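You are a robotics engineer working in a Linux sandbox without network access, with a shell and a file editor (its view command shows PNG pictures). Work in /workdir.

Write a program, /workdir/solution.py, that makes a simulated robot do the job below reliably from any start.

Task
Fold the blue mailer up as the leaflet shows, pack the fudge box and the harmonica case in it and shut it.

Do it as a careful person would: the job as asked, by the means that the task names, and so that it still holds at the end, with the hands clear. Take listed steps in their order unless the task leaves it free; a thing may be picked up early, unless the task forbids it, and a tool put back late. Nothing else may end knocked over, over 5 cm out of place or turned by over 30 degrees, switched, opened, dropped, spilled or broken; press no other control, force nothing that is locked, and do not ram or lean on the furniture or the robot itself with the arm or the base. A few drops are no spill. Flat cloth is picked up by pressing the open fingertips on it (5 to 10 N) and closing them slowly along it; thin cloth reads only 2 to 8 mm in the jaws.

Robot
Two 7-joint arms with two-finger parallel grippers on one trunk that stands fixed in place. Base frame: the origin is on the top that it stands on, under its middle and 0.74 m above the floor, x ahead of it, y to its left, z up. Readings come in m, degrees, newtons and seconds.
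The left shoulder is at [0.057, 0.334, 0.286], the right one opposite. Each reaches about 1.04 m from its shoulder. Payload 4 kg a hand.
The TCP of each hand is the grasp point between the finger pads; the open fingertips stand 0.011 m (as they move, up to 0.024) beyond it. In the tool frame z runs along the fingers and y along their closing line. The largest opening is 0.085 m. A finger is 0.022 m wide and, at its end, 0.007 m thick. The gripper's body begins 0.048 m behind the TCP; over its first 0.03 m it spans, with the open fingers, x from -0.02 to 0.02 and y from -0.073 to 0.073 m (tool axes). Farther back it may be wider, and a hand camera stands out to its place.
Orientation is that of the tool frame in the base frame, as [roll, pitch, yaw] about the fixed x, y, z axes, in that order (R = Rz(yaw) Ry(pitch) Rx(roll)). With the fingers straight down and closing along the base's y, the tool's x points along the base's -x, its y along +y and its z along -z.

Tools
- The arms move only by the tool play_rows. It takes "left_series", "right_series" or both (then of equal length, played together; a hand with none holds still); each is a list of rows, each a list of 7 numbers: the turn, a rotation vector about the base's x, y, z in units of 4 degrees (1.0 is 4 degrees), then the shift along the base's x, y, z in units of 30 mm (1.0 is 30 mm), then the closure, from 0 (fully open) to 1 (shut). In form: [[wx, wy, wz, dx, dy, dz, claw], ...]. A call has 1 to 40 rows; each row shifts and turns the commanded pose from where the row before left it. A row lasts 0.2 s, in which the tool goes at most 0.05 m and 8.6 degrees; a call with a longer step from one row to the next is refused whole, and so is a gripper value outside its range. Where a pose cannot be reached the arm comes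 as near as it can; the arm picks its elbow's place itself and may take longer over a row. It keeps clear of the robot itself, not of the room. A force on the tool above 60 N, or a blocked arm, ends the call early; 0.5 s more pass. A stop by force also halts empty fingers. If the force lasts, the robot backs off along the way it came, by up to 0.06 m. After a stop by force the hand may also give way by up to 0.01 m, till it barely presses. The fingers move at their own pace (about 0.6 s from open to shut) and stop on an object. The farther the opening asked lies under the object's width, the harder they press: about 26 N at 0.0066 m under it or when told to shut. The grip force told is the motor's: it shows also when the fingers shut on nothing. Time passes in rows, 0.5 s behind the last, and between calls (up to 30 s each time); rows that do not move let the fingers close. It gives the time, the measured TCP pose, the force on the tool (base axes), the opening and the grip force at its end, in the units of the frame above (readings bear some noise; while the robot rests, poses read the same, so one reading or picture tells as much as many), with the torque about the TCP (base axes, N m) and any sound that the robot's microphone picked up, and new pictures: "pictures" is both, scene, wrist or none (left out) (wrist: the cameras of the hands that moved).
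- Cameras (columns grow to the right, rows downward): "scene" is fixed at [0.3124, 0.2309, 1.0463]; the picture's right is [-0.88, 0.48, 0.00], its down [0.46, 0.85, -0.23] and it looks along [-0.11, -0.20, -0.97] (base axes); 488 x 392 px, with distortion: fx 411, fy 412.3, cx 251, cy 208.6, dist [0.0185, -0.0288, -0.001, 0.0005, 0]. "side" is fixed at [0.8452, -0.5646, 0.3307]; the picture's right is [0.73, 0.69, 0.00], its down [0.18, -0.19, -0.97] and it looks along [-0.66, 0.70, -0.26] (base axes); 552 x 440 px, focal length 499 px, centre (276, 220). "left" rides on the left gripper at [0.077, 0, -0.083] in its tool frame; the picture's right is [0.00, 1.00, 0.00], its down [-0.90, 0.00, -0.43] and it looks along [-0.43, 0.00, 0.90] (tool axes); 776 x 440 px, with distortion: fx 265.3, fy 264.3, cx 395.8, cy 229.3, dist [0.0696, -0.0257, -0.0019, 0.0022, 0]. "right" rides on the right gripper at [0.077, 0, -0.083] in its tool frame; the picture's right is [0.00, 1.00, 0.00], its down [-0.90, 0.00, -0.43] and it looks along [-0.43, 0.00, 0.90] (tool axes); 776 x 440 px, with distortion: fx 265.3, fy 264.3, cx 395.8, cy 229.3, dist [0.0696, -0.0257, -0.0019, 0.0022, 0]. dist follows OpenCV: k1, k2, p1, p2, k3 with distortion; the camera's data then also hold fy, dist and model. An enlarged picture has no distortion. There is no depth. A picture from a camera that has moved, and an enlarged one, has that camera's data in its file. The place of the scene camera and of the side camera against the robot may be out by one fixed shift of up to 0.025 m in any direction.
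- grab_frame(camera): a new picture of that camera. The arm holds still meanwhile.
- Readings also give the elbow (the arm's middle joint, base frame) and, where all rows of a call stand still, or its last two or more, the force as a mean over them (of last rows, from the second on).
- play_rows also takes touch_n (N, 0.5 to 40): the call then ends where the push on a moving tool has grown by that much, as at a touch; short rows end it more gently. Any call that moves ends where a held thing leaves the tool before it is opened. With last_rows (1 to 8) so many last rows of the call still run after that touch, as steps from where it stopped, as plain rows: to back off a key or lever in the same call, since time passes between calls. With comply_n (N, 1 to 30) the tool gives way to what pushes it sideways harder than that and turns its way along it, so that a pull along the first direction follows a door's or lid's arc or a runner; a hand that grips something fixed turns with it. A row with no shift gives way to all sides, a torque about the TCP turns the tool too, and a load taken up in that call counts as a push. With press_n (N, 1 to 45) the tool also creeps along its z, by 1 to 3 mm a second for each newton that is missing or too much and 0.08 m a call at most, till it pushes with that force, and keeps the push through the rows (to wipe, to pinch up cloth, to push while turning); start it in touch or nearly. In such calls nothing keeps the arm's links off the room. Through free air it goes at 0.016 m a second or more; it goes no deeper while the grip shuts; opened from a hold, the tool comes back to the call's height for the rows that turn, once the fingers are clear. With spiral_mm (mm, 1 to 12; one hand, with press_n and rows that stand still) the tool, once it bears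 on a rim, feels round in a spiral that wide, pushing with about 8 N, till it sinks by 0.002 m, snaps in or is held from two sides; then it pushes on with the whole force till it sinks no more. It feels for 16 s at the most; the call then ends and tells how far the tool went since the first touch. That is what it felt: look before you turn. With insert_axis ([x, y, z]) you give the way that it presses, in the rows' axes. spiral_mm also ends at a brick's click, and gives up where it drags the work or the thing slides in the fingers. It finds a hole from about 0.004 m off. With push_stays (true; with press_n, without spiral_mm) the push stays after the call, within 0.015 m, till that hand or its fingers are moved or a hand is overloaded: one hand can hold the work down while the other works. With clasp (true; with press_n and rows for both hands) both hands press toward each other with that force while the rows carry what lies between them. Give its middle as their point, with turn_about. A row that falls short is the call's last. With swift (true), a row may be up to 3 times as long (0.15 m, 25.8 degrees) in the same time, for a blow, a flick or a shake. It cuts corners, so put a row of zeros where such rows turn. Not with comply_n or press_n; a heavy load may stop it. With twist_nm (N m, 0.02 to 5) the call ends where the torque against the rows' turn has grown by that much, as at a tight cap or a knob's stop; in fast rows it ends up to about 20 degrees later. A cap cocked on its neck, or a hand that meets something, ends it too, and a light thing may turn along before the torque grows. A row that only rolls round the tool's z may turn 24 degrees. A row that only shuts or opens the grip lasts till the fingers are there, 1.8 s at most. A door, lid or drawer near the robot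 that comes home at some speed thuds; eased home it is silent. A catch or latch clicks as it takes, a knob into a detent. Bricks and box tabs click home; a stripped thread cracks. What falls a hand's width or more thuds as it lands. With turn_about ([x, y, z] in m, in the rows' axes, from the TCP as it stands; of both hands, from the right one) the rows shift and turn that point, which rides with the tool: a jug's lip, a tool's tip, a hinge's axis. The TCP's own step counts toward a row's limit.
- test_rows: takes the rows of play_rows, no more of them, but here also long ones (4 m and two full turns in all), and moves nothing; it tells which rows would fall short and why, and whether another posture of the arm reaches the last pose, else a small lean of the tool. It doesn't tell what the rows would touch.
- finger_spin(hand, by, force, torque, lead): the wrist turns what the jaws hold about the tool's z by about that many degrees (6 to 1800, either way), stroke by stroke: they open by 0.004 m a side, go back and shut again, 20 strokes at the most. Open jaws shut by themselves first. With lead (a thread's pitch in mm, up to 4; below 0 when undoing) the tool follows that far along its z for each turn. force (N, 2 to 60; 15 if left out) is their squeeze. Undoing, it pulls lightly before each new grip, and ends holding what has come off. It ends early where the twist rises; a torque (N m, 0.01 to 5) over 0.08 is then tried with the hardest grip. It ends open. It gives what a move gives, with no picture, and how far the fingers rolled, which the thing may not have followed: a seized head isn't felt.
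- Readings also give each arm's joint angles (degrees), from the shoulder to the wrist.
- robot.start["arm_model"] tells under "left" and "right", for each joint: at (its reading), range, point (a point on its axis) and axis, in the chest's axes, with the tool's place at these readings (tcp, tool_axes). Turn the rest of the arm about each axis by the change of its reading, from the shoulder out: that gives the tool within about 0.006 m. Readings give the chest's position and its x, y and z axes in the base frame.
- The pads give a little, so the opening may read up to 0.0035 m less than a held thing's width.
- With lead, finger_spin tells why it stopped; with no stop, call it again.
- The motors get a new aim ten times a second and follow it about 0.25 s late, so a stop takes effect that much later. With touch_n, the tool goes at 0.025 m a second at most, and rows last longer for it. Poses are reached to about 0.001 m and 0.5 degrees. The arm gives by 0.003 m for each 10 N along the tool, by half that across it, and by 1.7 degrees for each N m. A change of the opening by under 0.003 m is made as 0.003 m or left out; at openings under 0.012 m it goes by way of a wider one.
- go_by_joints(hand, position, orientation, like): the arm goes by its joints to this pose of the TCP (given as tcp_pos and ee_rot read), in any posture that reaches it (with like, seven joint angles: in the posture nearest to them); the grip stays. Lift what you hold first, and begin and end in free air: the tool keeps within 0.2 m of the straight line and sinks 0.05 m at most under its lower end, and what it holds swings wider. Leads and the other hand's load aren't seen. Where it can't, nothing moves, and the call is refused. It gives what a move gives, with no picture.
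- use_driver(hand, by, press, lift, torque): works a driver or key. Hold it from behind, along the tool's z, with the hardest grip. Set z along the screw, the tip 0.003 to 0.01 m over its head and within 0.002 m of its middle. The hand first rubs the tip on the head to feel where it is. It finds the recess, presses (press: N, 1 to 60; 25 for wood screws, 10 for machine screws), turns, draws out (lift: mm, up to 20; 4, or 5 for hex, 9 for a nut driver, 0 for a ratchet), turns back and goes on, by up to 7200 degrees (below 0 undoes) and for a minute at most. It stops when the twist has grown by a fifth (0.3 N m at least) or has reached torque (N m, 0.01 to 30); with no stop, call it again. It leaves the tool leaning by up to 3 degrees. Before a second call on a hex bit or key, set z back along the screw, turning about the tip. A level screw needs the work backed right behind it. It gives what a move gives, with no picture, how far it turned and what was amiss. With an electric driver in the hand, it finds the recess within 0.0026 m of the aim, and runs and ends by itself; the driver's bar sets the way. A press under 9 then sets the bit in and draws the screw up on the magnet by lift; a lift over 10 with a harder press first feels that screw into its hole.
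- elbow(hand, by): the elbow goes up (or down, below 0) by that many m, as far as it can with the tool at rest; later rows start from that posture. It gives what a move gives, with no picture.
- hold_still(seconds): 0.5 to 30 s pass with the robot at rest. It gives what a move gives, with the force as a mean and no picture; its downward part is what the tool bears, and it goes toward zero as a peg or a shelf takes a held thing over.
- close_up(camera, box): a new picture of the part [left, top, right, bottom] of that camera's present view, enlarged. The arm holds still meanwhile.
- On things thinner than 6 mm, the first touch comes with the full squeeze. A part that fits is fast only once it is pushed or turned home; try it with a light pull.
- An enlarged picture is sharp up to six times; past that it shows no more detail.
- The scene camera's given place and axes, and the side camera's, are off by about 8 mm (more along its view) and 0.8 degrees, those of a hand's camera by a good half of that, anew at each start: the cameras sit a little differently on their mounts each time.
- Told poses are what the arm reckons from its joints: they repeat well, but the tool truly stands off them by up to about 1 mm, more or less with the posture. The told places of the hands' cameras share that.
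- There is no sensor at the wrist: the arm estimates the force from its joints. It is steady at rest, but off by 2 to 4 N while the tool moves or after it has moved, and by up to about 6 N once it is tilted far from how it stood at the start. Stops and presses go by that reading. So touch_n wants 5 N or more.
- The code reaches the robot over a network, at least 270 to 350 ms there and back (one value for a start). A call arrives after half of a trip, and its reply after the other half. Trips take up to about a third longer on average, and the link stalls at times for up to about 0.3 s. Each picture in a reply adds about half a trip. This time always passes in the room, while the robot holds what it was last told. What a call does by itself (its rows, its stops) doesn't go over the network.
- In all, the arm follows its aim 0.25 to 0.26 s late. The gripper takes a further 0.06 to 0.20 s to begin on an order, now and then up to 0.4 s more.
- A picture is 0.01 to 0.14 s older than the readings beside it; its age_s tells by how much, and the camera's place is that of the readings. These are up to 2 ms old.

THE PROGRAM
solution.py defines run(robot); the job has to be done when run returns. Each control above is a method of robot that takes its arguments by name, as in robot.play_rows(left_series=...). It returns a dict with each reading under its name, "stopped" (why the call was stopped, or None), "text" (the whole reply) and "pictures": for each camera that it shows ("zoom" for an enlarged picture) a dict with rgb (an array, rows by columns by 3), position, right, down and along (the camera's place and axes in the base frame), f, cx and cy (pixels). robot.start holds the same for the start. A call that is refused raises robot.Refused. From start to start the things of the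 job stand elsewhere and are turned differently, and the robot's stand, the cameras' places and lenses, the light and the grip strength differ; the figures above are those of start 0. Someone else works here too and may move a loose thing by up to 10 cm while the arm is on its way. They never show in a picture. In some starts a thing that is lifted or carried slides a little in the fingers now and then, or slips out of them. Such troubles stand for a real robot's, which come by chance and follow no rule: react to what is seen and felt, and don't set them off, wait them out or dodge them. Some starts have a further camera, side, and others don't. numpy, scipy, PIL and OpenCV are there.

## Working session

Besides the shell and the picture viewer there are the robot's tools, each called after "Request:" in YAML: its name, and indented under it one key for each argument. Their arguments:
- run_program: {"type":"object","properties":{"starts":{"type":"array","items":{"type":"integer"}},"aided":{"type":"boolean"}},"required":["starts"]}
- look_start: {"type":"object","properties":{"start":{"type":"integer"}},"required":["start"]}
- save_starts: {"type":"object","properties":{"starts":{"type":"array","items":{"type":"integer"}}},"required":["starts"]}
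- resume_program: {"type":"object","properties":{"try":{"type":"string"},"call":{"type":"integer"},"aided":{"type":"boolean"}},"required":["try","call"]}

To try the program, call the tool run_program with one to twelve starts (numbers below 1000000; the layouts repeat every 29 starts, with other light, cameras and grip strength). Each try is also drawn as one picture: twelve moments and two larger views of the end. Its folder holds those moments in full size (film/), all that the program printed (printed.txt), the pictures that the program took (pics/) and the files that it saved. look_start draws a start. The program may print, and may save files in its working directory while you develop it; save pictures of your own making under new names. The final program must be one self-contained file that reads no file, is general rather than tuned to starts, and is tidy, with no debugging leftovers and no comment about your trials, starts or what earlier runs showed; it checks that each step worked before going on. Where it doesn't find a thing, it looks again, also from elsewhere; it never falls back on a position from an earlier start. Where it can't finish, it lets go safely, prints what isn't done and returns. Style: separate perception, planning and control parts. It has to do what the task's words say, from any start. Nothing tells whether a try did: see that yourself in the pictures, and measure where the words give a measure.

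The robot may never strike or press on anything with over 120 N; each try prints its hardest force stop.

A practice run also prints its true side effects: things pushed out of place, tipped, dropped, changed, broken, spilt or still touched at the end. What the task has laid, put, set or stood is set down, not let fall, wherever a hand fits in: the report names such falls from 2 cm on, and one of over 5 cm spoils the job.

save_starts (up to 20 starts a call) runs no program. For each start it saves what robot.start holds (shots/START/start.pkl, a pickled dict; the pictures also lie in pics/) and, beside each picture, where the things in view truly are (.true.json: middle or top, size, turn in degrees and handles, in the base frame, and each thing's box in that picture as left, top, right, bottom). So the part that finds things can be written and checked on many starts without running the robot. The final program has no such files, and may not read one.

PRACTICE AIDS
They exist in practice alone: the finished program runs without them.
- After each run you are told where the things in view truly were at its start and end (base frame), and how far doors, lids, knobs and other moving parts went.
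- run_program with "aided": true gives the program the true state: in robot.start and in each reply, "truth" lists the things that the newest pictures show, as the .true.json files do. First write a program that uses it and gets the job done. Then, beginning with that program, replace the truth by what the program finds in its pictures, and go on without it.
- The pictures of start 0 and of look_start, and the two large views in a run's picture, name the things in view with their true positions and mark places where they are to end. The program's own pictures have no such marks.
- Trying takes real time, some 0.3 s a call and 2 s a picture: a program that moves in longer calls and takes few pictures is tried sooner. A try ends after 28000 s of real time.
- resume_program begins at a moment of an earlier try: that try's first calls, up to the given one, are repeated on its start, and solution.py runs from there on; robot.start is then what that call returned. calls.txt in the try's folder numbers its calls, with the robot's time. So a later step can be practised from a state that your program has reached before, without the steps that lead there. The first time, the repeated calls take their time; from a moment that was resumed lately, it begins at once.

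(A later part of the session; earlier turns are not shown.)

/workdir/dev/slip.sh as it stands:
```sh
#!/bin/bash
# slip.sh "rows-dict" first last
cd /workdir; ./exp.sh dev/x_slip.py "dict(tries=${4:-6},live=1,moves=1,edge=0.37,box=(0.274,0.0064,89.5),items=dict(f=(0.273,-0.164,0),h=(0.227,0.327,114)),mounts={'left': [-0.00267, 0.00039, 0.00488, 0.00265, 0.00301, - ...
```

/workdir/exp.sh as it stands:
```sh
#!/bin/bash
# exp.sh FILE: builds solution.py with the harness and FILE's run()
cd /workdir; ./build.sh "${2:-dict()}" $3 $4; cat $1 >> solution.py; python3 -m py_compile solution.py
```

```bash
cd /workdir && cat src/c_planning.py | sed -n 1,330p
```

```text
# ================================================================================================ planning
# The paths with which a hand takes hold of the mailer and lets it go, and the thickness that it pinches.
Hold = namedtuple("Hold", "take leave thickness", defaults=[None])
# A way of shifting an item. The yaw of its two places is the heading of the grip, which is askew to the item by `skew`.
Way = namedtuple("Way", "hand stand lean skew place goal path")


def round_column(hand, start, goal):
    """The waypoints to the goal: to or from a pose far behind the shoulder, the arm swings about its column."""
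    far = max(start, goal, key=lambda pose: abs(pose.swing(hand)))
    angle = (start if far is goal else goal).swing(hand) - far.swing(hand)
    angles = np.arange(25, abs(angle) - 25, 25) if abs(far.swing(hand)) > 120 else []
    stops = [far.swung(hand, np.sign(angle) * part) for part in angles]
    return (stops[::-1] if far is goal else stops) + [goal]


def interpolate(hand, start, path):
    """The poses that the hand passes, one for each row. It never rolls across the last joint's stop."""
    def heading(pose):
        return pose.swing(hand) + pose.roll(hand)

    steps = []
    for goal in [pose.within_reach(hand) for leg in zip([start, *path], path) for pose in round_column(hand, *leg)]:
        shift, widening = goal.p - start.p, goal.opening - start.opening
        spin = np.degrees(Rotation.from_matrix(goal.axes @ start.axes.T).as_rotvec())
        if abs(spin[2]) > 60 and abs(heading(goal) - heading(start) - spin[2]) > 180:
            spin -= 360 * unit(spin)
        count = max(np.linalg.norm(shift) / min(0.2 * goal.speed, 0.049), np.linalg.norm(spin) / 8.4,
                    abs(widening) / min(0.2 * goal.speed, 0.03))
        count = max(1, int(np.ceil(count - 1e-6)))
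        for part in np.arange(1, count + 1) / count:
            axes = Rotation.from_rotvec(np.radians(spin * part)).as_matrix() @ start.axes
            steps.append(Pose(start.p + shift * part, axes, start.opening + widening * part, speed=1.0))
        steps += steps[-1:] * round(goal.pause / 0.2)
        start = goal
    return steps


class Side:
    """Waypoints of one hand in the frame of a thing; for the right hand x is mirrored, so x points to the hand's own side."""

    def __init__(self, place, hand="left"):
        self.place, self.hand = place, hand
        self.axes = turn(UP, place[2]) @ np.diag([SIGN[hand], 1.0, 1.0])

    def points(self, points):
        return on_table(self.place, np.multiply(points, (SIGN[self.hand], 1, 1)))

    def patch(self, xs, ys, z=0):
        return self.points(level_grid(np.linspace(*xs, 6), np.linspace(*ys, 6), z))

    def at(self, p, camera=FRONT, forward=0.0, outward=0.0, opening=0.0, finger=None, speed=200, pause=0.0):
        """The tool points down with its camera toward `camera`, and its wrist leans forward and outward by these angles.
        At p is the middle of the fingertips, or the pad's edge of the finger on side `finger`. Lengths are in mm."""
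        lean = turn(OUT, forward) @ turn(BACK, outward)
        z, x = self.axes @ lean @ -UP, self.axes @ lean @ camera
        axes = np.column_stack([x, np.cross(z, x), z])
        offset = vec(0, 0, tip_reach(opening * MM))
        if finger is not None:
            offset[1] = np.sign(axes[:, 1] @ self.axes @ finger) * opening * MM / 2
        return Pose(self.points(p) - axes @ offset, axes, opening * MM, speed * MM, pause)


def hand_beside(place):
    return "left" if place[1] > 0 else "right"


# ---- where the hands wait and look from
def survey_pose(hand, number=0):
    """High over the table: 0, 1 and 2 look at its middle in different ways, 3 at its far end on this side."""
    side = Side(vec(0.27, 0, 90), hand)
    return (side.at((140, 0, 340), forward=10, opening=85), side.at((160, 20, 240), IN, opening=85), over_flap(side),
            side.at((520, 50, 260), compass(-45), opening=85))[number]


def aside(hand):
    return Side(vec(0.27, 0, 90), hand).at((650, 0, 300), compass(-45), opening=85)


def waiting(side):
    return side.at((180, -70, 200), forward=10, opening=85)


def over_flap(side):
    return side.at((135, 0, 200), OUT, opening=85)


def before_flap(side):
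    return side.at((200, -130, 150), compass(-45), opening=85)


def over_box(side):
    return [side.at((x, y, 230), opening=85, forward=-8) for x, y in ((0, -10), (35, -40), (-35, -40), (130, -40))]


def ways_out(here):
    """Where a hand may go first when it gives up its work: straight up, or back along its fingers."""
    return here.shifted(UP * max(0.02, 0.24 - here.p[2]), speed=0.08), here.shifted(-0.11 * here.axes[:, 2], speed=0.08)


# ---- where the work is done
def work_place(edge):
    """Between the arms and well before the post, with most of the base on the table."""
    return vec(min(0.27, edge - 0.02), 0.01, 90)


def rim_margin(place, edge):
    """How far the rim of the front wall lies inside the table's edge, where the finger lifts it."""
    return edge - on_table(place, (40, FRONT_OUTLINE[0][1], 0))[0]


def opening_place(edge):
    """Where the front wall is lifted: with its rim well on the table or clear beyond it."""
    place = work_place(edge)
    margin = rim_margin(place, edge)
    return place + vec(margin - (min(margin, -0.028) if margin < 0.005 else max(margin, 0.038)), 0, 0)


def is_ready(place, edge):
    return is_near(place, opening_place(edge), 0.025, 10) and not -0.015 < rim_margin(place, edge) < 0.025


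def swinging_place(edge):
    """Where the back wall is creased: only that wall has to lie on the table."""
    return work_place(edge + 0.055)


def drawn_out(edge):
    """Where the lid is out from under the post: farther forward or, if the table ends too soon for that, beside it."""
    return vec(0.34, 0.01, 90) if edge > 0.3 else vec(edge + 0.04, 0.135, 90)


class Room:
    """The part of the table that the blank and the fingers pass over on the way from one place to the work place."""
    STEP, ORIGIN = 0.002, vec(-0.4, -0.8)

    def __init__(self, place, edge):
        ready, work = opening_place(edge), work_place(edge)
        out = drawn_out(edge)
        stops = [place, vec(*ready[:2], place[2]), ready, work, swinging_place(edge), out, vec(out[0], *work[1:])]
        shapes = [on_table(between, BLANK) for start, end in zip(stops, stops[1:]) for between in np.linspace(start, end, 20)]
        shapes += [on_table(work, [(-x, -y, 0), (x, -y, 0), (x, y, 0), (-x, y, 0)]) for x, y in ((250, 60), (175, 120))]
        free = np.ones((600, 800), np.uint8)
        for shape in shapes:
            cv2.fillPoly(free, [self.cells(shape)[:, ::-1].copy()], 0)
        self.distance = cv2.distanceTransform(free, cv2.DIST_L2, 5) * self.STEP

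    def cells(self, points):
        return np.clip(np.round((points[..., :2] - self.ORIGIN) / self.STEP), 0, (599, 799)).astype(np.int32)

    def gap(self, item, place):
        top = level_grid(np.linspace(-0.5, 0.5, 13) * item.length, np.linspace(-0.5, 0.5, 3) * item.width, 0)
        return self.distance[tuple(self.cells(on_table(place, top)).reshape(-1, 2).T)].min()


def parking_places(hand, edge):
    """Places before this hand's column, about lengthwise toward it, the handiest first."""
    for y, twist in itertools.product((0.32, 0.35, 0.38, 0.41, 0.44), (0, 25, -25)):
        place = vec(min(0.265, edge - 0.045), SIGN[hand] * y, 0)
        yield vec(*place[:2], bearing(place - SHOULDER[hand]) + twist)


def staging_place(side):
    """Beside the box, far enough from the shoulder for an upright grip."""
    return vec(*side.points((170, 2, 0))[:2], side.place[2] - 90)


# ---- holding the mailer
def press(side, spot, force=35, high=0.12, **stance):
    """Comes down on the card and bears on it."""
    pose = side.at((*spot, CARD), **stance)
    return [pose.at_height(high), pose.at_height(0.012, pause=0.2), pose.at_height(0.002 - force / STIFFNESS, speed=0.04, pause=0.2)]


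def press_hold(side, spot, **stance):
    path = press(side, spot, **stance)
    return Hold(path, [path[0], waiting(side)])


def hold_base(side):
    return press_hold(side, (0, 38), force=32, camera=BACK, forward=-12, opening=85)


def hold_flap(side):
    return press_hold(side, (202, 15), forward=15)


def hold_flap_root(side):
    """Toward the back, so that the mailer cannot tip where its front stands over the table's edge."""
    return press_hold(side, (100, 28), high=0.1, forward=15, opening=60)


def hold_between_ears(side):
    """Like hold_flap_root, but it leaves the front wall room to be bent far over."""
    stance = dict(forward=6, opening=60)
    way = [side.at(p, **stance) for p in ((140, -10, 130), (95, 0, 100), (95, 0, 30), (95, 24, 20))]
    return Hold(way + press(side, (95, 24), high=0.02, **stance), way[::-1] + [waiting(side)])


def hold_ears(side):
    """Draws each ear in, clear of the other one, which sets its wall upright; then pinches both and bears down."""
    def at(y, z, opening, x=85.5, forward=12, **pace):
        return side.at((x, y, z), forward=forward, opening=opening, **pace)

    def both(z, opening, **pace):
        return at(6, z, opening, forward=22, **pace)

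    grip, draw = dict(speed=100, pause=0.8), dict(speed=40, pause=0.8)
    back = [at(25, 110, 50, 90), at(25, 28, 50, 90), at(25, 28, 0, **grip), at(19, 13, 0, **draw), at(19, 13, 40, 88, **grip)]
    front = [at(-17, 28, 40, 88, speed=100), at(-17, 28, 0, **grip), at(-10, 13, 0, **draw), at(-10, 13, 40, 88, **grip)]
    pinch = [both(12, 40, speed=60, pause=0.6), both(12, 0, **grip), both(-3, 0, speed=40)]
    return Hold(back + front + pinch, [both(8, 0, pause=0.6), both(8, 30, **grip), both(108, 30)], CARD)


def hold_side_wall(side):
    def at(y, z, opening, **pace):
        return side.at((85, y, z), forward=24, opening=opening, **pace)

    return Hold([side.at((110, -60, 130), forward=24, opening=35), at(-28, 85, 35), at(-8, 44, 35, speed=80),
                 at(-8, 44, 0, speed=60, pause=0.6), at(-8, 39, 0, speed=30)],
                [at(-8, 43, 0), at(-8, 43, 35, speed=80, pause=0.6), at(-30, 90, 35), side.at((140, -70, 140), forward=25), waiting(side)],
                3 * CARD)


def slide_box(hand, place, goal):
    """Takes the box along by the side wall that this hand pinches."""
    stops = np.linspace(place, place + vec(*(goal - place)[:2], wrap(goal[2] - place[2])), 4)
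    return [hold_side_wall(Side(stop, hand)).take[-1].shifted(0.004 * UP, speed=0.05, pause=0.2) for stop in stops]


def hold_rim(side):
    """Bears on the side wall's top, clear of the closing lid."""
    def at(z, **pace):
        return side.at((92, 8, z), compass(-30), forward=30, outward=20, **pace)

    return Hold([at(120), at(78), at(56, speed=30)], [at(78, speed=60), at(120), waiting(side)])


def drag(place, edge):
    """For each hand that takes part, the paths down onto the flat blank and on with it toward the opening place.
    Fingertips slip on card for about half the way, so they aim beyond it. Turning takes both hands."""
    goal = opening_place(edge)
    error = vec(*(goal - place)[:2], wrap(goal[2] - place[2]))
    far = np.hypot(*error[:2]) > 0.03
    stroke = 1.7 * error * (1, 1, 0 if far else 1)
    stroke /= max(1, np.hypot(*stroke[:2]) / 0.15, abs(stroke[2]) / 35)
    paths = {}
    for hand in [OTHER[hand_beside(place)]] if far else HANDS:
        spot = (0 if far else 105, max(0, (goal[0] - edge) / MM + 55))
        poses = [press(Side(place + part * stroke, hand), spot, force=14, high=0.06, forward=10) for part in np.linspace(-0.25, 0.75, 5)]
        paths[hand] = poses[0], [down.shifted(speed=0.06) for _, _, down in poses[1:]] + [poses[-1][-1], poses[-1][0]]
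    return paths


# ---- front and back wall
def lift_front(side):
    """One finger bears against the front wall's rim and takes it up along its arc."""
    def rim(angle, radius, dz=0, **pace):
        return side.at((40, -54 - radius * cos(angle), radius * sin(angle) + dz), OUT, forward=6, opening=55, finger=FRONT, **pace)

    return ([rim(0, 72, 60), rim(0, 72, 12, pause=0.6), rim(0, 72, -2.5, speed=30), rim(0, 57, -2.5, speed=20)]
            + [rim(angle, 57, dz, speed=40) for angle, dz in ((5, -2.5), (15, -2), (30, -2))]
            + [rim(50, 57, -2, speed=40, pause=1.0), rim(35, 62), rim(25, 80), rim(25, 80, 50)])


def bend_front(side, farthest, pause):
    """The shut fingers get behind the raised front wall and bend it over."""
    def at(angle, radius=50, dz=0, **pace):
        return side.at((30, -62 - radius * cos(angle), radius * sin(angle) + 1 + dz), forward=20, **pace)

    over = [at(*stop, speed=55) for stop in ((20, 58), (35, 54), (50, 52), (70, 50), (90, 50), (105, 50), (120, 50), (130, 50))]
    rest = 0.5 * farthest - 10
    back = [at(angle, 52, speed=80) for angle in np.linspace(farthest - 10, rest, 5)]
    return [at(20, 85, 50), at(9, 80), at(9, 68, pause=0.6)] + over + [at(farthest, speed=30, pause=pause)] + back + [at(rest, 52, 70)]


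def front_grip(side, opening=0, lean=0, up=38, tilt=0, **pace):
    """Pinches the front wall `up` mm above its foot, while the base is tilted about the back wall's crease."""
    p = (45, 54 - 108 * cos(tilt) - up * sin(lean), 108 * sin(tilt) + up * cos(lean) + 1.5)
    return side.at(p, OUT, forward=lean, opening=opening, **pace)


def pinch_front(side):
    return [front_grip(side, 45, 25, 100), front_grip(side, 45, 25, speed=80), front_grip(side, 20, 25, speed=60),
            front_grip(side, 0, 25, speed=50, pause=0.6), front_grip(side, 0, 8)]


def hold_back_wall(side):
    stance = dict(camera=BACK, forward=-10)
    return Hold([side.at((65, 108, 40), **stance)] + press(side, (65, 108), force=30, high=0.03, **stance),
                [side.at((65, 108, 30), **stance), side.at((85, 108, 150), BACK), side.at((200, 0, 180), IN, forward=15)])


def swing_base(side):
    """The lid lies under the post, so the back wall is creased by swinging the base up against it."""
    up = [front_grip(side, lean=5, tilt=10, speed=80)] + [front_grip(side, tilt=tilt, speed=80) for tilt in (20, 30, 45, 60, 75, 86)]
    return up + [front_grip(side, tilt=99, speed=40, pause=4.4)] + [front_grip(side, tilt=tilt, speed=80) for tilt in (85, 70, 55)]


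def free_lid(side, out):
    """Draws the blank out to where the lid can spring up, and lays it back."""
    far, before = (Side(place, side.hand) for place in (out, vec(out[0], *side.place[1:])))
    return ([front_grip(far, tilt=tilt, speed=100) for tilt in (55, 40, 25, 12, 5)]
            + [front_grip(before, tilt=5, speed=80), front_grip(side, tilt=6, speed=80), front_grip(side, lean=10, speed=50)])


def leave_front(side):
    return [front_grip(side, 0, 30), front_grip(side, 50, 40, speed=60, pause=0.2), front_grip(side, 50, 40, 100)]


def bend_back(side):
    """The shut fingers get behind the lid, leaning away from the post, follow it down to the back wall and bend that far over."""
    def at(angle, radius=None, dz=0, **pace):
        y, z = (226 * cos(angle), 226 * sin(angle) - 22) if radius is None else (radius * cos(angle), radius * sin(angle))
        lean = np.clip((90 - angle) / 45, 0, 1)
        return side.at((50 + 6 * lean, 66 + y, z + dz), compass(-45), 5 * lean, 11 * lean, **pace)

    way = [at(angle, speed=80) for angle in (60, 75, 90)]
    way += [at(angle, radius, speed=80) for angle, radius in ((105, 204), (120, 200), (132, 190), (133, 120), (132, 60))]
    return ([side.at((60, -40, 230), compass(-45), forward=10), at(50, dz=70), at(35, dz=85), at(35, pause=0.6), at(45, speed=80)]
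            + way + [at(140, 58, speed=40), at(147, 56, speed=30, pause=4.4)]
            + [pose.shifted(speed=0.1) for pose in way[:1:-1]] + [at(70), at(70, dz=70), side.at((80, -60, 270), compass(-45), forward=10)])


# ---- ears and side walls
def bend_front_ear(side):
    def at(fold, z=9, radius=39, **pace):
        p = (85 + radius * cos(fold) + 11 * sin(fold), -56 + radius * sin(fold) - 11 * cos(fold), z)
```

```bash
cd /workdir && cat src/c_planning.py | sed -n 330,620p
```

```text
        p = (85 + radius * cos(fold) + 11 * sin(fold), -56 + radius * sin(fold) - 11 * cos(fold), z)
        return side.at(p, compass(90 + max(fold, 10)), (24 if fold < 90 else 16) * cos(fold), 18 * sin(max(fold, 0)), **pace)

    return ([side.at((140, -100, 100), IN, forward=20), at(-60, 85, 55), at(-60, 9, 55), at(-30)]
            + [at(fold, speed=60) for fold in (0, 20, 45, 70, 95, 120, 135)] + [at(148, speed=40, pause=3.8)]
            + [at(fold, speed=80) for fold in (135, 120, 95, 65)] + [at(65, 110, pause=0.4)])


def bend_back_ear(side):
    def at(p, lean, **pace):
        return side.at(p, compass(-45), 0.75 * lean, 0.6 * lean, **pace)

    def ear(fold, lean, z, **pace):
        return at((85 + 39 * cos(fold) + 11 * sin(fold), 59 - 39 * sin(fold) + 11 * cos(fold), z), lean, **pace)

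    way = ((0, 42, 28), (20, 40, 28), (45, 35, 28), (70, 30, 31), (95, 22, 31), (115, 20, 28), (130, 18, 17))
    back = ((130, 18, 16), (115, 20, 28), (95, 22, 32), (70, 25, 32))
    return ([at((150, -20, 110), 25), at((165, 40, 60), 38), at((158, 100, 28), 42), at((118, 100, 28), 42, speed=60, pause=0.6)]
            + [ear(*stop, speed=60) for stop in way] + [ear(148, 15, 10, speed=40, pause=3.8)]
            + [ear(*stop, speed=80) for stop in back] + [at((130, 10, 35), 25), at((140, 0, 100), 15)])


def raise_side_wall(side):
    """Lifts the inner wall by its rim, pinches it and pulls the outer wall upright with it."""
    def at(x, z, opening=55, finger=OUT, forward=10, outward=0, **pace):
        return side.at((x, -3, z), FRONT, forward, outward, opening, finger, **pace)

    def rim(angle, radius, dz=0, **pace):
        return at(158 + radius * cos(angle), radius * sin(angle) + dz, forward=12, outward=5, **pace)

    def held(angle, opening=0, **pace):
        return at(88.2 + 71.5 * cos(angle), 44 + 64 * sin(angle), opening, None, **pace)

    return ([at(200, 120), rim(0, 75, 60), rim(0, 75).at_height(0.008), rim(0, 75, speed=30).at_height(-0.0025),
             rim(0, 58, speed=20).at_height(-0.0025, pause=0.6)]
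            + [rim(angle, radius, speed=40) for angle, radius in ((5, 58), (15, 58), (30, 58), (50, 59))]
            + [rim(65, 61, speed=40, pause=1.0), rim(50, 70, speed=80), rim(35, 80), rim(25, 80, -24, pause=0.8)]
            + [rim(angle, 66, -22, speed=50) for angle in (27, 37, 50, 70)]
            + [at(162, 44, speed=50, pause=0.8), at(162, 44, 14, speed=60), held(0, speed=40, pause=0.8)],
            [held(angle, speed=60) for angle in (15, 30, 45, 60, 75)]
            + [held(89, speed=40, pause=2.8), held(70, speed=80), held(55, speed=80), held(55, 30, pause=0.8),
               at(140, 130, 30, None, speed=80)])


def roll_side_wall(side):
    """The inner finger sweeps the inner wall over the ears and down; the outer one keeps the outer wall upright."""
    def at(x, z, opening, y=28, forward=36, speed=60, pause=0.0):
        return side.at((x, y, z), forward=forward, opening=opening, finger=IN, speed=speed, pause=pause)

    return [at(180, 135, 30, 0, 15, 200), at(180, 92, 30, 10, speed=200), at(140, 95, 40), at(105, 102, 55), at(80, 99, 65),
            at(62, 84, 65, pause=0.8), at(59, 72, 65), at(58, 58, 65, pause=0.8), at(58, 54, 32, speed=30, pause=0.4),
            at(58, 40, 32, speed=40), at(60, 27, 30, speed=40, pause=0.8), astride(side, 22, 16, 20), astride(side, 14, 16, 20)]


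def astride(side, z, opening, speed=100, pause=0.0):
    """The fingers on both faces of the rolled wall; between them the links bear on its top."""
    return side.at((84, 28, z), forward=36, opening=opening, speed=speed, pause=pause)


def leave_side_wall(side):
    return [astride(side, 22, 0, pause=0.6), astride(side, 22, 30, 200, 0.8), side.at((84, 8, 122), forward=36, opening=30)]


# ---- lid
def on_lid(angle, distance, behind=0.0):
    """y and z of a point of the lid, which is upright at 0 degrees and shut at 90."""
    return LID_HINGE + distance * vec(-sin(angle), cos(angle)) + behind * vec(cos(angle), sin(angle))


def on_tuck(angle, fold, distance, behind=0.0):
    return on_lid(angle, LID_DEPTH) + on_lid(angle + fold, distance, behind) - LID_HINGE


def bend_wing(side):
    def at(p, forward, outward, **pace):
        return side.at(p, compass(-45), forward, outward, **pace)

    def wing(fold, lid, forward, outward, **pace):
        p = (77 + 42 * cos(fold) + 11 * sin(fold), *on_lid(lid, 50, 11 * cos(fold) - 42 * sin(fold)))
        return at(p, forward, outward, **pace)

    way = ((0, 0, 28, 25), (20, 8, 28, 25), (45, 8, 28, 23), (70, 4, 28, 20), (95, 0, 30, 18), (120, -4, 32, 16), (145, -8, 32, 15))
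    return ([at((165, 0, 130), 28, 22), at((165, 85, 120), 28, 25), at((122, 85, 118), 28, 25, speed=80, pause=0.6)]
            + [wing(*stop, speed=60) for stop in way] + [wing(176, -20, 32, 15, speed=40, pause=3.8)]
            + [wing(*stop, speed=80) for stop in way[:2:-1]] + [at((140, -30, 130), 28, 15)])


def crease_tuck(side):
    """The path to the pinch on the tuck, and the one that bends it over while the lid leans back."""
    def at(lid, fold, opening=0, distance=25, **pace):
        return side.at((35, *on_tuck(lid, fold, distance)), IN, lid + fold, 15, opening, **pace)

    return ([side.at((120, -10, 260), compass(-120), forward=10, opening=60), at(-8, 0, 60, 90), at(-8, 0, 60, speed=80),
             at(-8, 0, speed=60, pause=0.6)],
            [at(lid, fold, speed=60) for lid, fold in np.linspace((-8, 0), (-42, 108), 9)[1:]] + [at(-42, 108, pause=3.8)]
            + [at(lid, fold, speed=80) for lid, fold in np.linspace((-42, 108), (-24, 62), 4)[1:]]
            + [at(-24, 62, 40, speed=80, pause=0.6), at(-24, 62, 40, 90), side.at((170, -40, 240), forward=15, opening=40)])


def close_lid(side):
    """One finger brings the lid down; the other bends the tuck under and leads it in behind the front wall."""
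    def one(lid, distance, forward=0, opening=85, dz=0, **pace):
        y, z = on_lid(lid, distance, CARD / 2)
        return side.at((28, y, z + dz), IN, forward, 12, opening, BACK, **pace)

    def both(lid, fold, distance, down_tuck, speed):
        span = on_lid(lid, distance, CARD / 2) - on_tuck(lid, fold, down_tuck, CARD / 2)
        return one(lid, distance, bearing(span), np.linalg.norm(span), speed=speed)

    return ([side.at((120, -10, 260), compass(-120), opening=85), one(-38, 112, dz=80), one(-38, 112, speed=80, pause=0.6)]
            + [one(lid, distance, speed=80) for lid, distance in ((-20, 95), (0, 92), (15, 90), (30, 88))]
            + [one(42, 86, -8, speed=60), one(52, 84, -10, speed=60), one(52, 84, -10, 55, speed=60, pause=0.8)]
            + [both(52, *stop, 40) for stop in ((68, 80, 40), (85, 72, 40), (100, 65, 39), (110, 62, 38))]
            + [both(52, 110, 62, 38, 40).shifted(pause=0.8)]
            + [both(*stop, 30) for stop in ((57, 109, 62, 34), (63, 107, 63, 28), (71, 103, 66, 21))]
            + [both(71, 103, 66, 21, 30).shifted(pause=0.8), one(73, 68, 10, 65, speed=40), one(78, 78, 5, 75, speed=40),
               one(84, 85, 0, 75, speed=40), one(90, 85, 0, 75, -2, speed=20, pause=3.8), one(90, 85, 0, 75, 15, speed=30),
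               one(90, 85, 0, 75, 90), waiting(side)])


def push_back(side, distance):
    """The open fingers push the shut box toward the robot by its front wall."""
    def at(y, z, **pace):
        return side.at((0, y, z), forward=25, opening=85, **pace)

    return [at(-130, 150), at(-100, 18), at(-78, 18, speed=60), at(distance / MM - 70, 18, speed=30, pause=0.4),
            at(-100, 18), at(-130, 150)]


# ---- the items
def off_middle(lean):
    """A far lean, which an item close to the shoulder needs, takes it nearer to its end."""
    return np.clip(4 * (lean - 33), 0, 30)


def item_grip(item, place, lean, gap=-6, dz=0, back=0, **pace):
    """Fingers on the item's long sides, `gap` mm wider than it; the wrist leans toward the item's heading."""
    tips = (off_middle(lean), 0, dz + (3 + 11 * sin(lean) if lean else 12))
    pose = Side(place).at(tips, OUT, outward=lean, opening=item.width + gap, **pace)
    return pose.shifted(-pose.axes[:, 2] * back * MM, pause=pose.pause)


def squared(place, lean, skew):
    """Where the item lies once jaws that came down askew have shut on it."""
    return place + vec(*(compass(place[2]) - compass(place[2] + skew))[:2] * off_middle(lean) * MM, skew)


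def jaw_gap(skew=0):
    """How much wider than the item the jaws are when they come down."""
    return 22 + 0.6 * abs(skew)


def over_item(item, place, lean):
    return item_grip(item, place, lean, jaw_gap(), back=110)


def carry(item, place, goal, lean, edge):
    """Low over the table, round the column of the arm on that side."""
    column = SHOULDER[hand_beside(goal)]

    def polar(place):
        offset = place[:2] - column[:2]
        return vec(np.linalg.norm(offset), bearing(offset), place[2])

    start, end = polar(place), polar(goal)
    end[2] = start[2] + end[1] - start[1] + wrap(end[2] - end[1] - start[2] + start[1])
    way = []
    for radius, angle, yaw in np.linspace(start, end, 9):
        x, y, _ = column + radius * compass(angle)
        way.append(vec(min(x, max(edge - 0.03, place[0], goal[0])), y, yaw))
    return [item_grip(item, where, lean, dz=15, speed=80) for where in way]


def item_balls(item, place):
    reach = (item.length - item.width) / 2 + 5
    return rod(*on_table(place, [(-reach, 0, 0), (reach, 0, 0)]), (item.width / 2 + 3) * MM)


def box_balls(place):
    """The room that the folded box takes with its lid open."""
    lines = [(68, y, 48, 23) for y in (-35, -12, 12, 35)] + [(50, 50, 110, 45), (50, 85, 160, 45), (45, 80, 200, 45)]
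    return np.vstack([rod(*on_table(place, [(-x, y, z), (x, y, z)]), radius * MM) for x, y, z, radius in lines])


def is_passable(hand, poses, obstacles):
    for pose in poses:
        elbow = pose.elbow(hand)
        balls = np.vstack([pose.balls(), rod(elbow, pose.wrist(), 0.048), rod(elbow, (elbow + SHOULDER[hand]) / 2, 0.05)])
        gap = np.min(cdist(balls[:, :3], obstacles[:, :3]) - balls[:, 3:] - obstacles[:, 3])
        span = np.linalg.norm(pose.wrist() - SHOULDER[hand])
        if gap < 0.006 or not LEAST_SPAN + 0.006 < span < MOST_SPAN or abs(pose.roll(hand)) > 150 or abs(pose.swing(hand)) > 172:
            return False
    return True


def arm_balls(hand, pose):
    return np.vstack([rod(SHOULDER[hand], pose.elbow(hand), 0.06), rod(pose.elbow(hand), pose.wrist(), 0.06), pose.balls()])


def ways_to_shift(stands, item, place, goal, edge, obstacles):
    """The ways in which the item can be taken to the goal, the squarest and most upright grips first.
    `stands` has for each hand that may do it the poses of both hands beforehand."""
    skews = [skew for skew in (0, 10, -10, 20, -20, 30, -30) if (item.width + jaw_gap(skew)) * MM <= MAX_OPENING]
    for skew, lean, hand, turns in itertools.product(skews, range(0, 49, 3), stands, itertools.product((0, 180), repeat=2)):
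        here, there = squared(place + vec(0, 0, turns[0]), lean, skew), goal + vec(0, 0, turns[1])
        path = [over_item(item, here, lean), item_grip(item, here, lean, jaw_gap(skew)), *carry(item, here, there, lean, edge),
                item_grip(item, there, lean), over_item(item, there, lean)]
        around = np.vstack([obstacles, arm_balls(OTHER[hand], stands[hand][OTHER[hand]])])
        if is_passable(hand, path, around) and is_passable(hand, interpolate(hand, stands[hand][hand], path[:1]), around):
            yield Way(hand, stands[hand], lean, skew, here, there, path)


def into_box(side, item, place, depth):
    """The paths that bring the item over the box, down into it till the fingertips are at height `depth`, and the hand out again."""
    def at(z, y=0, gap=-6, **pace):
        return side.at((0, y, z), IN, opening=item.width + gap, **pace)

    return ([item_grip(item, place, 0, dz=103, speed=100), side.at((110, -25, 115), compass(-120), opening=item.width - 6, speed=100),
             at(115, -20, speed=100), at(80, -6, speed=80)],
            [at(depth + 8, speed=60), at(depth, speed=30)],
            [at(depth, gap=4, speed=40, pause=0.8), at(80, -6, 4, speed=80), at(120, -30, 4), waiting(side)])


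# ---- an item that has slipped out on its way into the box
def half_height(item, lie):
    return np.abs(lie.axes[2]) @ half_sizes(item)


def is_flat_on_table(item, lie):
    return lie.middle[2] + half_height(item, lie) < (item.height + 10) * MM


def is_down_in_box(item, lie, place):
    return np.all(np.abs(seen_from(place, lie.middle + UP * half_height(item, lie))) < BOX[1] - 3)


def meets_wall(pose, place):
    """Whether the fingers, which widen from their pads up, would stand in a wall of the box."""
    outline = [(x, sign * (pose.opening / 2 + out), tip_reach(pose.opening) - up)
               for x in (-0.011, 0, 0.011) for sign in (1, -1) for up, most in ((0, 0.009), (0.035, 0.03)) for out in np.arange(0, most, 0.004)]
    points = np.abs(seen_from(place, pose.p + np.array(outline) @ pose.axes.T))
    return np.any(np.all(points < BOX[1] + 2, 1) & np.any(points > BOX[1] - (11, 5, -2), 1))


def toward_lid(pose, place):
    """How far back an upright hand reaches between the lid's wings, and how far back over them."""
    x, y, _ = seen_from(place, pose.p + level_grid((-0.025, 0.025), np.linspace(-0.073, 0.073, 9), 0).reshape(-1, 3) @ pose.axes.T).T
    return y[np.abs(x) < 68].max(initial=0), y[np.abs(np.abs(x) - 84) < 16].max(initial=0)


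def before_tuck(pose, place):
    """The pose, taken forward till the hand can go up and down past the overhanging tuck."""
    return pose.shifted(compass(place[2] - 90) * max(toward_lid(pose, place)[0] - 40, 0) * MM)


def grips_on_lie(item, lie, place):
    """Grips from straight above where the item is narrowest, with the camera away from the lid; those near its middle first."""
    def span(heading):
        return 2 * np.abs(compass(heading + 90) @ lie.axes) @ half_sizes(item) / MM

    heading = min(place[2] - np.arange(0, 181, 2), key=span)
    for along, rise, gap in itertools.product((0, 15, -15, 30, -30, 42, -42), (0, 7), (20, 10)):
        x, y, z = lie.middle + lie.axes[:, 0] * along * MM
        grip = Side(vec(x, y, heading)).at((0, 0, max(z / MM + rise, 10)), OUT, opening=min(span(heading) + gap, 85), speed=25)
        walled = meets_wall(grip, place) or meets_wall(grip.shifted(opening=span(heading) * MM), place)
        if not walled and np.all(np.less(toward_lid(grip, place), (76, 25))):
            yield grip


def down_to_lie(item, lie, grip, place):
    over = max(lie.middle[2] + half_height(item, lie) + 0.012, 0.078)
    return [before_tuck(grip, place).at_height(0.2, speed=0.2), before_tuck(grip, place).at_height(over, speed=0.1),
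            grip.at_height(over, speed=0.06)]


def take_back(side, item, lie, grip, on_edge):
    """The path that lifts the gripped item over the walls and brings it beside the box, and the pose that sets it down.
    One that stands on its long edge is leaned so far outward that it comes to lie flat."""
    level = grip.shifted(UP * max(0.074 - lie.middle[2] + half_height(item, lie), 0), speed=0.06)
    high = before_tuck(level, side.place).shifted(UP * 0.022)
    ahead, tips = (grip.p - lie.middle) @ grip.axes[:, 0] / MM, high.p[2] - tip_reach(grip.opening)

    def at(x, y, z, outward=0, speed=0.08):
        return side.at((x, y - ahead, 0), outward=outward, opening=grip.opening / MM).at_height(z, speed=speed)

    x, lean = (155, 46) if on_edge else (170, 0)
    return [level, high, at(125, -35, tips), at(x, 2, tips), at(x, 2, tips - 0.06, lean)], at(x, 2, 0, lean, 0.025)
```

```bash
cd /workdir && cat dev/x_slip.py; cat src/d_control.py
```

```text
def run(robot):
    job = DevJob(robot); H = job.hands; tap = job.tap; G = globals()
    job.edge = P['edge']; job.place = vec(*P['box'])
    for c, m in P['mounts'].items(): job.eyes.mounts[c][:] = m
    job.items = {i: vec(*P['items'][i.name[0]]) for i in ITEMS if i.name[0] in P['items']}
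    job.names = [n for n, _ in Job.steps(job)]
    todo = {k: list(v) for k, v in P['rows'].items()}; move_one, _into, _lie = H.move_one, into_box, find_lie; armed = []
    def into(side, item, *a):
        if todo.get(item.name[0]): armed.append(todo[item.name[0]].pop(0))
        return _into(side, item, *a)
    def mv(hand, path, **kw):
        if armed and kw.get('carrying'):
            k = armed.pop(); rows = interpolate(hand, H.aim[hand], path)
            log('   RELEASE at row', k, seen_from(job.place, rows[k - 1].p).round(0))
            move_one(hand, rows[:k] + [p.shifted(opening=p.opening + 0.014) for p in rows[k:k + 2]])
            H.robot.hold_still(seconds=1.0)
            raise Trouble('let go for the test')
        return move_one(hand, path, **kw)
    def lie_(views, item, place, edge):
        lie = _lie(views, item, place, edge); t = tap.truth[item.name]
        log('   LIE', seen_from(place, lie.middle).round(0), 'share %.2f' % lie.vote, 'z of axes', lie.axes[2].round(2), 'bearing %.0f' % (bearing(lie.axes[:, 0]) - place[2]), '| true', seen_from(place, vec(*t['centre'])).round(0), t['yaw'] - round(place[2]), t['tilt'], t['foot_top_z'])
        return lie
    H.move_one = mv; G.update(into_box=into, find_lie=lie_)
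    for name, step in Job.steps(job)[P['first']:P['last'] + 1]:
        if not job.attempt(name, step): break
    log('== end', job.tap.state(True), {i.name: (job.tap.truth.get(i.name) or {}).get('centre') for i in ITEMS})


# ================================================================================================ control
class Hands:
    """Plays waypoints on both arms and keeps track of what they were last told."""

    def __init__(self, robot):
        self.robot, self.reply, self.sounds = robot, robot.start, ""
        self.aim = {hand: self.measured(hand) for hand in HANDS}

    def measured(self, hand):
        axes = Rotation.from_euler("xyz", self.reply[hand + "_ee_rot"], degrees=True).as_matrix()
        return Pose(self.reply[hand + "_tcp_pos"], axes, float(np.clip(self.reply[hand + "_opening"], 0, MAX_OPENING)))

    def opening(self, hand):
        return self.reply[hand + "_opening"] / MM

    def force(self, hand):
        return np.array(self.reply[hand + "_ft_force"], float)

    def elbow(self, hand):
        return np.array(self.reply[hand + "_elbow"], float)

    def crossed_first(self):
        """Both hands, beginning with the one that is farther over on the other's side."""
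        return sorted(HANDS, key=lambda hand: SIGN[hand] * self.aim[hand].p[1])

    def resync(self):
        """A call that ends early leaves both arms aimed at where they stand."""
        for hand in HANDS:
            self.aim[hand] = self.measured(hand).shifted(opening=self.aim[hand].opening)

    @staticmethod
    def rows(poses):
        return [[*(np.degrees(Rotation.from_matrix(after.axes @ before.axes.T).as_rotvec()) / 4).tolist(),
                 *((after.p - before.p) / 0.03).tolist(), float(np.clip(1 - after.opening / MAX_OPENING, 0, 1))]
                for before, after in zip(poses, poses[1:])]

    def can_play(self, hand, path):
        poses = [self.aim[hand]] + interpolate(hand, self.aim[hand], [pose.shifted(speed=1.0) for pose in path])
        picks = np.unique(np.linspace(0, len(poses) - 1, 41).round().astype(int))
        reply = self.robot.test_rows(**{hand + "_series": self.rows([poses[k] for k in picks])})
        return "short by" not in reply["text"]

    def paired(self, paths):
        """Equally many steps for both hands. A hand without a path gets steps too, so that it keeps any push."""
        steps = {hand: interpolate(hand, self.aim[hand], paths[hand] or [self.aim[hand]]) for hand in HANDS}
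        count = max(len(poses) for poses in steps.values())
        return {hand: poses + poses[-1:] * (count - len(poses)) for hand, poses in steps.items()}

    def move(self, left=(), right=(), carrying=False, **options):
        """Plays a path on either hand or both. Returns whether a touch that was asked for ended it."""
        steps, self.sounds = self.paired({"left": left, "right": right}), ""
        while steps["left"]:
            played = min(len(steps["left"]), 40)
            series = {hand + "_series": self.rows([self.aim[hand]] + steps[hand][:played]) for hand in HANDS}
            self.reply = self.robot.play_rows(**series, **options)
            self.sounds += " ".join(re.findall(r"heard: (.*)", self.reply["text"])) + " "
            self.aim = {hand: steps[hand][played - 1].shifted(speed=0.2) for hand in HANDS}
            stopped = self.reply["stopped"] or ("out of reach" if "out of reach" in self.reply["text"] else "")
            if not stopped:
                steps = {hand: poses[played:] for hand, poses in steps.items()}
                continue
            self.resync()
            if "as was asked" in stopped:
                return True
            require("left the tool" in stopped and not carrying, stopped.split(";")[0])
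            row = re.search(r"row (\d+)", stopped)
            played = min(int(row.group(1)), played) if row else played
            steps = self.paired({hand: poses[played - 1:] for hand, poses in steps.items()})
        return False

    def move_one(self, hand, path, **options):
        return self.move(**{hand: path}, **options)

    def go_by_joints(self, hand, goal):
        """Brings the arm to the pose with its elbow up."""
        self.reply = self.robot.go_by_joints(
            hand=hand, position=goal.p.tolist(), like=[-goal.swing(hand), 5, 0, 100, 0, 80, -goal.roll(hand)],
            orientation=Rotation.from_matrix(goal.axes).as_euler("xyz", degrees=True).tolist())
        self.resync()
        require(not self.reply["stopped"], "the arm was stopped")
        self.aim[hand] = goal.shifted(opening=self.aim[hand].opening)

    def escape(self, hand, exits, goal):
        """Goes to the goal by the first of the exits that leads there; failing that, on from one of them by the joints."""
        for first in exits:
            if self.can_play(hand, [first, goal]):
                self.move_one(hand, [first, goal])
                return
        self.move_one(hand, [first for first in exits if self.can_play(hand, [first])][:1])
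        self.go_by_joints(hand, goal)
```

```bash
cd /workdir && dev/slip.sh "dict(f=[15],h=[15])" 12 13 3
```

```text
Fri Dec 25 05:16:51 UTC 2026
```

Request:
resume_program:
  try: "081_start420"
  call: 146
  aided: true

```text
start 420: the program ran to its end; ended at 792 s after 120 calls; force stops 0; side effects: gift fudge was dropped, not set down; fudge box was let fall 8 cm into its place; picture: runs/091_start420/film.png
truly, at the start (base frame, m): blue mailer middle [0.26, -0.041, 0.002], turned 75.0 degrees; fudge box middle [0.268, -0.342, 0.011], turned -63.0 degrees; blue mailer inside top [0.256, -0.04, 0.003], turned 75.0 degrees; harmonica case middle [0.229, 0.325, 0.011], turned 113.0 degrees; blue mailer right inner wall middle [0.31, 0.145, 0.002], turned to 0.0 degrees (shut 90.0, open 0.0); blue mailer left front ear middle [0.314, -0.168, 0.002], turned to -0.0 degrees (shut 90.0, open 0.0); blue mailer right front ear middle [0.371, 0.042, 0.002], turned to -0.0 degrees (shut 90.0, open 0.0); blue mailer right wall top middle [0.301, 0.111, 0.002], turned to 0.0 degrees (shut 90.0, open 0.0); blue mailer front wall middle [0.343, -0.063, 0.002], turned to 0.0 degrees (shut 90.0, open 0.0); blue mailer right outer wall middle [0.292, 0.076, 0.002], turned to -0.0 degrees (shut 90.0, open 0.0); blue mailer left outer wall middle [0.229, -0.158, 0.002], turned to -0.0 degrees (shut 90.0, open 0.0); blue mailer right back ear middle [0.206, 0.086, 0.002], turned to 0.0 degrees (shut 90.0, open 0.0); blue mailer left wall top middle [0.22, -0.192, 0.002], turned to 0.0 degrees (shut 90.0, open 0.0); blue mailer left inner wall middle [0.211, -0.226, 0.002], turned to 0.0 degrees (shut 90.0, open 0.0); blue mailer back wall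 middle [0.176, -0.018, 0.002], turned to -0.0 degrees (shut 90.0, open 0.0); blue mailer right lid wing middle [0.121, 0.101, 0.002], turned to 0.0 degrees (shut 90.0, open 0.0)
truly, at the end (base frame, m): blue mailer middle [0.268, 0.008, 0.002], turned 91.0 degrees; fudge box middle [0.249, 0.0, 0.014], turned 84.0 degrees; blue mailer inside top [0.264, 0.007, 0.003], turned 91.0 degrees; harmonica case middle [0.267, 0.007, 0.035], turned 92.0 degrees; blue mailer right lid wing middle [0.218, 0.086, 0.124], turned to 84.0 degrees (shut 90.0, open 0.0); blue mailer right wall top middle [0.266, 0.093, 0.066], turned to 92.0 degrees (shut 90.0, open 0.0); blue mailer right outer wall middle [0.266, 0.096, 0.034], turned to 89.6 degrees (shut 90.0, open 0.0); blue mailer right inner wall middle [0.266, 0.089, 0.034], turned to 87.4 degrees (shut 90.0, open 0.0); blue mailer tuck flap middle [0.199, 0.006, 0.189], turned to 56.9 degrees (shut 90.0, open 0.0); blue mailer lid middle [0.197, 0.006, 0.116], turned to -17.2 degrees (shut 90.0, open 0.0); blue mailer front wall middle [0.322, 0.009, 0.034], turned to 89.7 degrees (shut 90.0, open 0.0); blue mailer back wall middle [0.214, 0.006, 0.034], turned to 89.2 degrees (shut 90.0, open 0.0); blue mailer left lid wing middle [0.222, -0.071, 0.124], turned to 89.0 degrees (shut 90.0, open 0.0); peg middle [0.276, -0.64, 0.008], turned 178.0 degrees; peg middle [0.281, -0.7, 0.008], turned -175.0 degrees; blue mailer left wall top middle [0.27, -0.078, 0.067], turned to 89.9 degrees (shut 90.0, open 0.0)
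truly, parts that move: blue mailer right inner wall turns from 90 (shut) to 0 (open) degrees: 0 at the start, 0 to 87.4 on the way, 87.4 at the end; blue mailer left front ear turns from 90 (shut) to 0 (open) degrees: -0 at the start, -0 to 89.5 on the way, 89.5 at the end; blue mailer right front ear turns from 90 (shut) to 0 (open) degrees: -0 at the start, -0 to 89.5 on the way, 89.5 at the end; blue mailer right wall top turns from 90 (shut) to 0 (open) degrees: 0 at the start, 0 to 92 on the way, 92 at the end; blue mailer front wall turns from 90 (shut) to 0 (open) degrees: 0 at the start, 0 to 89.7 on the way, 89.7 at the end; blue mailer right outer wall turns from 90 (shut) to 0 (open) degrees: -0 at the start, -0 to 89.6 on the way, 89.6 at the end; blue mailer left outer wall turns from 90 (shut) to 0 (open) degrees: -0 at the start, -0 to 89.6 on the way, 89.6 at the end; blue mailer right back ear turns from 90 (shut) to 0 (open) degrees: 0 at the start, 0 to 89.5 on the way, 89.5 at the end
```

```bash
cd /workdir && grep -v "view[0-9]\|  fit \|test_rows" runs/091_start420/log.txt | cut -c1-220 | head -150; cat runs/091_start420/printed.txt | head -20
```

```text
== 12 packing the fudge box #0 t=558
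  #4 t=565 R l[-2,0,0]w85.1 r[0,0,0]w71.8 M=274,6,2/89/0 
     fudge v3:0.43 (272.8,-162.3,0.0) err(-0.2,-0.3,0.0)
  #6 t=567 R l[-2,0,0]w85.1 r[0,1,1]w71.8 M=274,6,2/89/0 
  #7 t=569 R l[-2,0,0]w85.1 r[0,0,1]w71.8 M=274,6,2/89/0 
  #8 t=571 R l[-2,0,0]w85.1 r[1,0,-1]w50.2 M=274,6,2/89/0 
   RELEASE at row 15 [-41. -22. 137.]
  #9 t=576 R l[-2,0,0]w85.1 r[0,0,0]w58.5 M=272,7,2/89/0 
PRINT Trouble in packing the fudge box: let go for the test
  #11 t=579 R l[-2,0,0]w85.1 r[0,0,0]w58.5 M=272,7,2/89/0 
   LIE [-6. 13. 31.] share 0.92 z of axes [0.02 0.86 0.5 ] bearing -24 | true [-7. 11. 30.] -23.0 118 [0.003, 0.057]
== 13 packing the harmonica case #31 t=610
  #37 t=622 L l[-1,-1,-3]w58.1 r[1,1,0]w82.8 M=272,7,2/89/0 
     harmo v14:0.49 (228.7,325.6,114.0) err(-0.3,0.6,1.0)
  #39 t=625 L l[-2,-1,0]w58.1 r[1,1,0]w82.8 M=272,7,2/89/0 
  #40 t=627 L l[-1,0,0]w58.1 r[0,1,0]w82.8 M=272,7,2/89/0 
  #41 t=629 L l[-2,-1,-2]w36.1 r[1,1,0]w82.8 M=272,7,2/89/0 
  #42 t=633 L l[-1,1,-2]w36.1 r[1,1,0]w82.8 M=272,7,2/89/0 
  #43 t=634 L l[-3,0,-1]w36.1 r[1,1,0]w82.8 M=272,7,2/89/0 
  #44 t=637 L l[-2,-2,-2]w58.5 r[1,1,0]w82.8 M=272,7,2/89/0 
  #46 t=640 L l[-2,0,-2]w58.1 r[1,1,0]w82.8 M=272,7,2/89/0 
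     harmo v15:0.54 (273.1,178.5,-1.0) err(-0.9,1.5,0.0)
  #48 t=642 L l[-3,0,-1]w58.1 r[1,1,0]w82.8 M=272,7,2/89/0 
  #49 t=644 L l[-2,0,-1]w58.1 r[1,1,0]w82.8 M=272,7,2/89/0 LFE=90
  #50 t=646 L l[-1,0,-2]w36.1 r[1,1,0]w82.8 M=272,7,2/89/0 
   RELEASE at row 15 [ 41. -22. 139.]
  #51 t=651 L l[-1,2,-2]w44.5 r[1,1,0]w82.8 M=272,7,2/89/0 
PRINT Trouble in packing the harmonica case: let go for the test
  #53 t=655 L l[-1,2,-2]w44.5 r[1,1,0]w82.8 M=272,7,2/89/0 
   LIE [-5.  8. 39.] share 0.85 z of axes [-0.01  0.99  0.16] bearing -129 | true [-5.  3. 42.] 50.0 90 [0.024, 0.06]
  #74 t=694 L l[-2,-1,-1]w48.6 r[0,0,2]w82.8 M=272,7,2/89/0 LLW=94
  #75 t=696 L l[-3,1,-1]w48.6 r[0,0,1]w82.8 M=272,7,2/89/0 LLW=89
  #76 t=700 L l[-3,1,-1]w21.3 r[0,0,1]w82.8 M=269,7,2/91/0 
  #77 t=707 L l[-2,-1,-2]w21.3 r[0,0,1]w82.8 M=268,8,2/91/0 RLW=80
   #78 play_rows: stopped in row 11 (left hand): the force on the tool changed by as much as was asked; the commanded pose now lies on the row's line, as far along as the tool got
  #78 t=711 L l[1,0,0]w20.9 r[0,0,2]w82.8 M=268,8,2/91/0 
   #79 MOVED harmonica case [0.276, 0.165, 0.02]/178 -> [0.277, 0.181, 0.011]/178/0
  #79 t=716 L l[-1,1,0]w85.1 r[0,0,2]w82.8 M=268,8,2/91/0 
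   LIE [174. -13.   9.] share 0.75 z of axes [ 0.   -0.02  1.  ] bearing 86 | true [173. -14.  11.] 87.0 0 [0.0, 0.021]
     harmo v32:0.26 (277.0,183.0,-3.0) err(0.0,2.0,-1.0)
     harmo v33:0.46 (276.0,181.0,-2.0) err(-1.0,0.0,0.0)
  #102 t=752 L l[-4,-1,-2]w58.1 r[1,0,1]w82.8 M=268,8,2/91/0 
     harmo v34:0.54 (277.1,182.1,-2.0) err(0.1,1.1,0.0)
  #104 t=754 L l[-2,-1,-1]w57.8 r[0,0,1]w82.8 M=268,8,2/91/0 
  #105 t=756 L l[-2,-1,-2]w57.8 r[1,0,1]w82.8 M=268,8,2/91/0 
  #106 t=758 L l[-2,-1,-4]w36.1 r[1,0,1]w82.8 M=268,8,2/91/0 
  #107 t=761 L l[-1,-1,-2]w36.1 r[1,0,1]w82.8 M=268,8,2/91/0 
  #108 t=762 L l[-1,-1,-1]w36.1 r[1,0,1]w82.8 M=268,8,2/91/0 
  #109 t=766 L l[-1,0,-2]w58.1 r[1,0,1]w82.8 M=268,8,2/91/0 
  #111 t=768 L l[-4,1,-1]w58.1 r[1,0,1]w82.8 M=268,8,2/91/0 
     harmo v35:0.56 (261.3,179.3,2.0) err(0.3,1.3,0.0)
  #113 t=771 L l[-4,1,-1]w58.1 r[0,0,1]w82.8 M=268,8,2/91/0 
  #114 t=773 L l[-1,1,0]w57.8 r[1,0,1]w82.8 M=268,8,2/91/0 
  #115 t=775 L l[-1,0,-1]w36.1 r[1,0,1]w82.8 M=268,8,2/91/0 
  #116 t=781 L l[-2,0,-1]w36.1 r[1,0,1]w82.8 M=268,8,2/91/0 
  #117 t=786 L l[-1,0,-2]w84.7 r[1,0,1]w82.8 M=268,8,2/91/0 RLW=84
     inside harmo 0.71
== end M=268,8,2/91/0 BW=89 FW=90 LLW=89 LWT=90 lid=-17 RIW=87 RLW=84 ROW=90 RWT=92 TF=57 {'fudge box': [0.249, 0.0, 0.014], 'harmonica case': [0.267, 0.007, 0.035]}
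```

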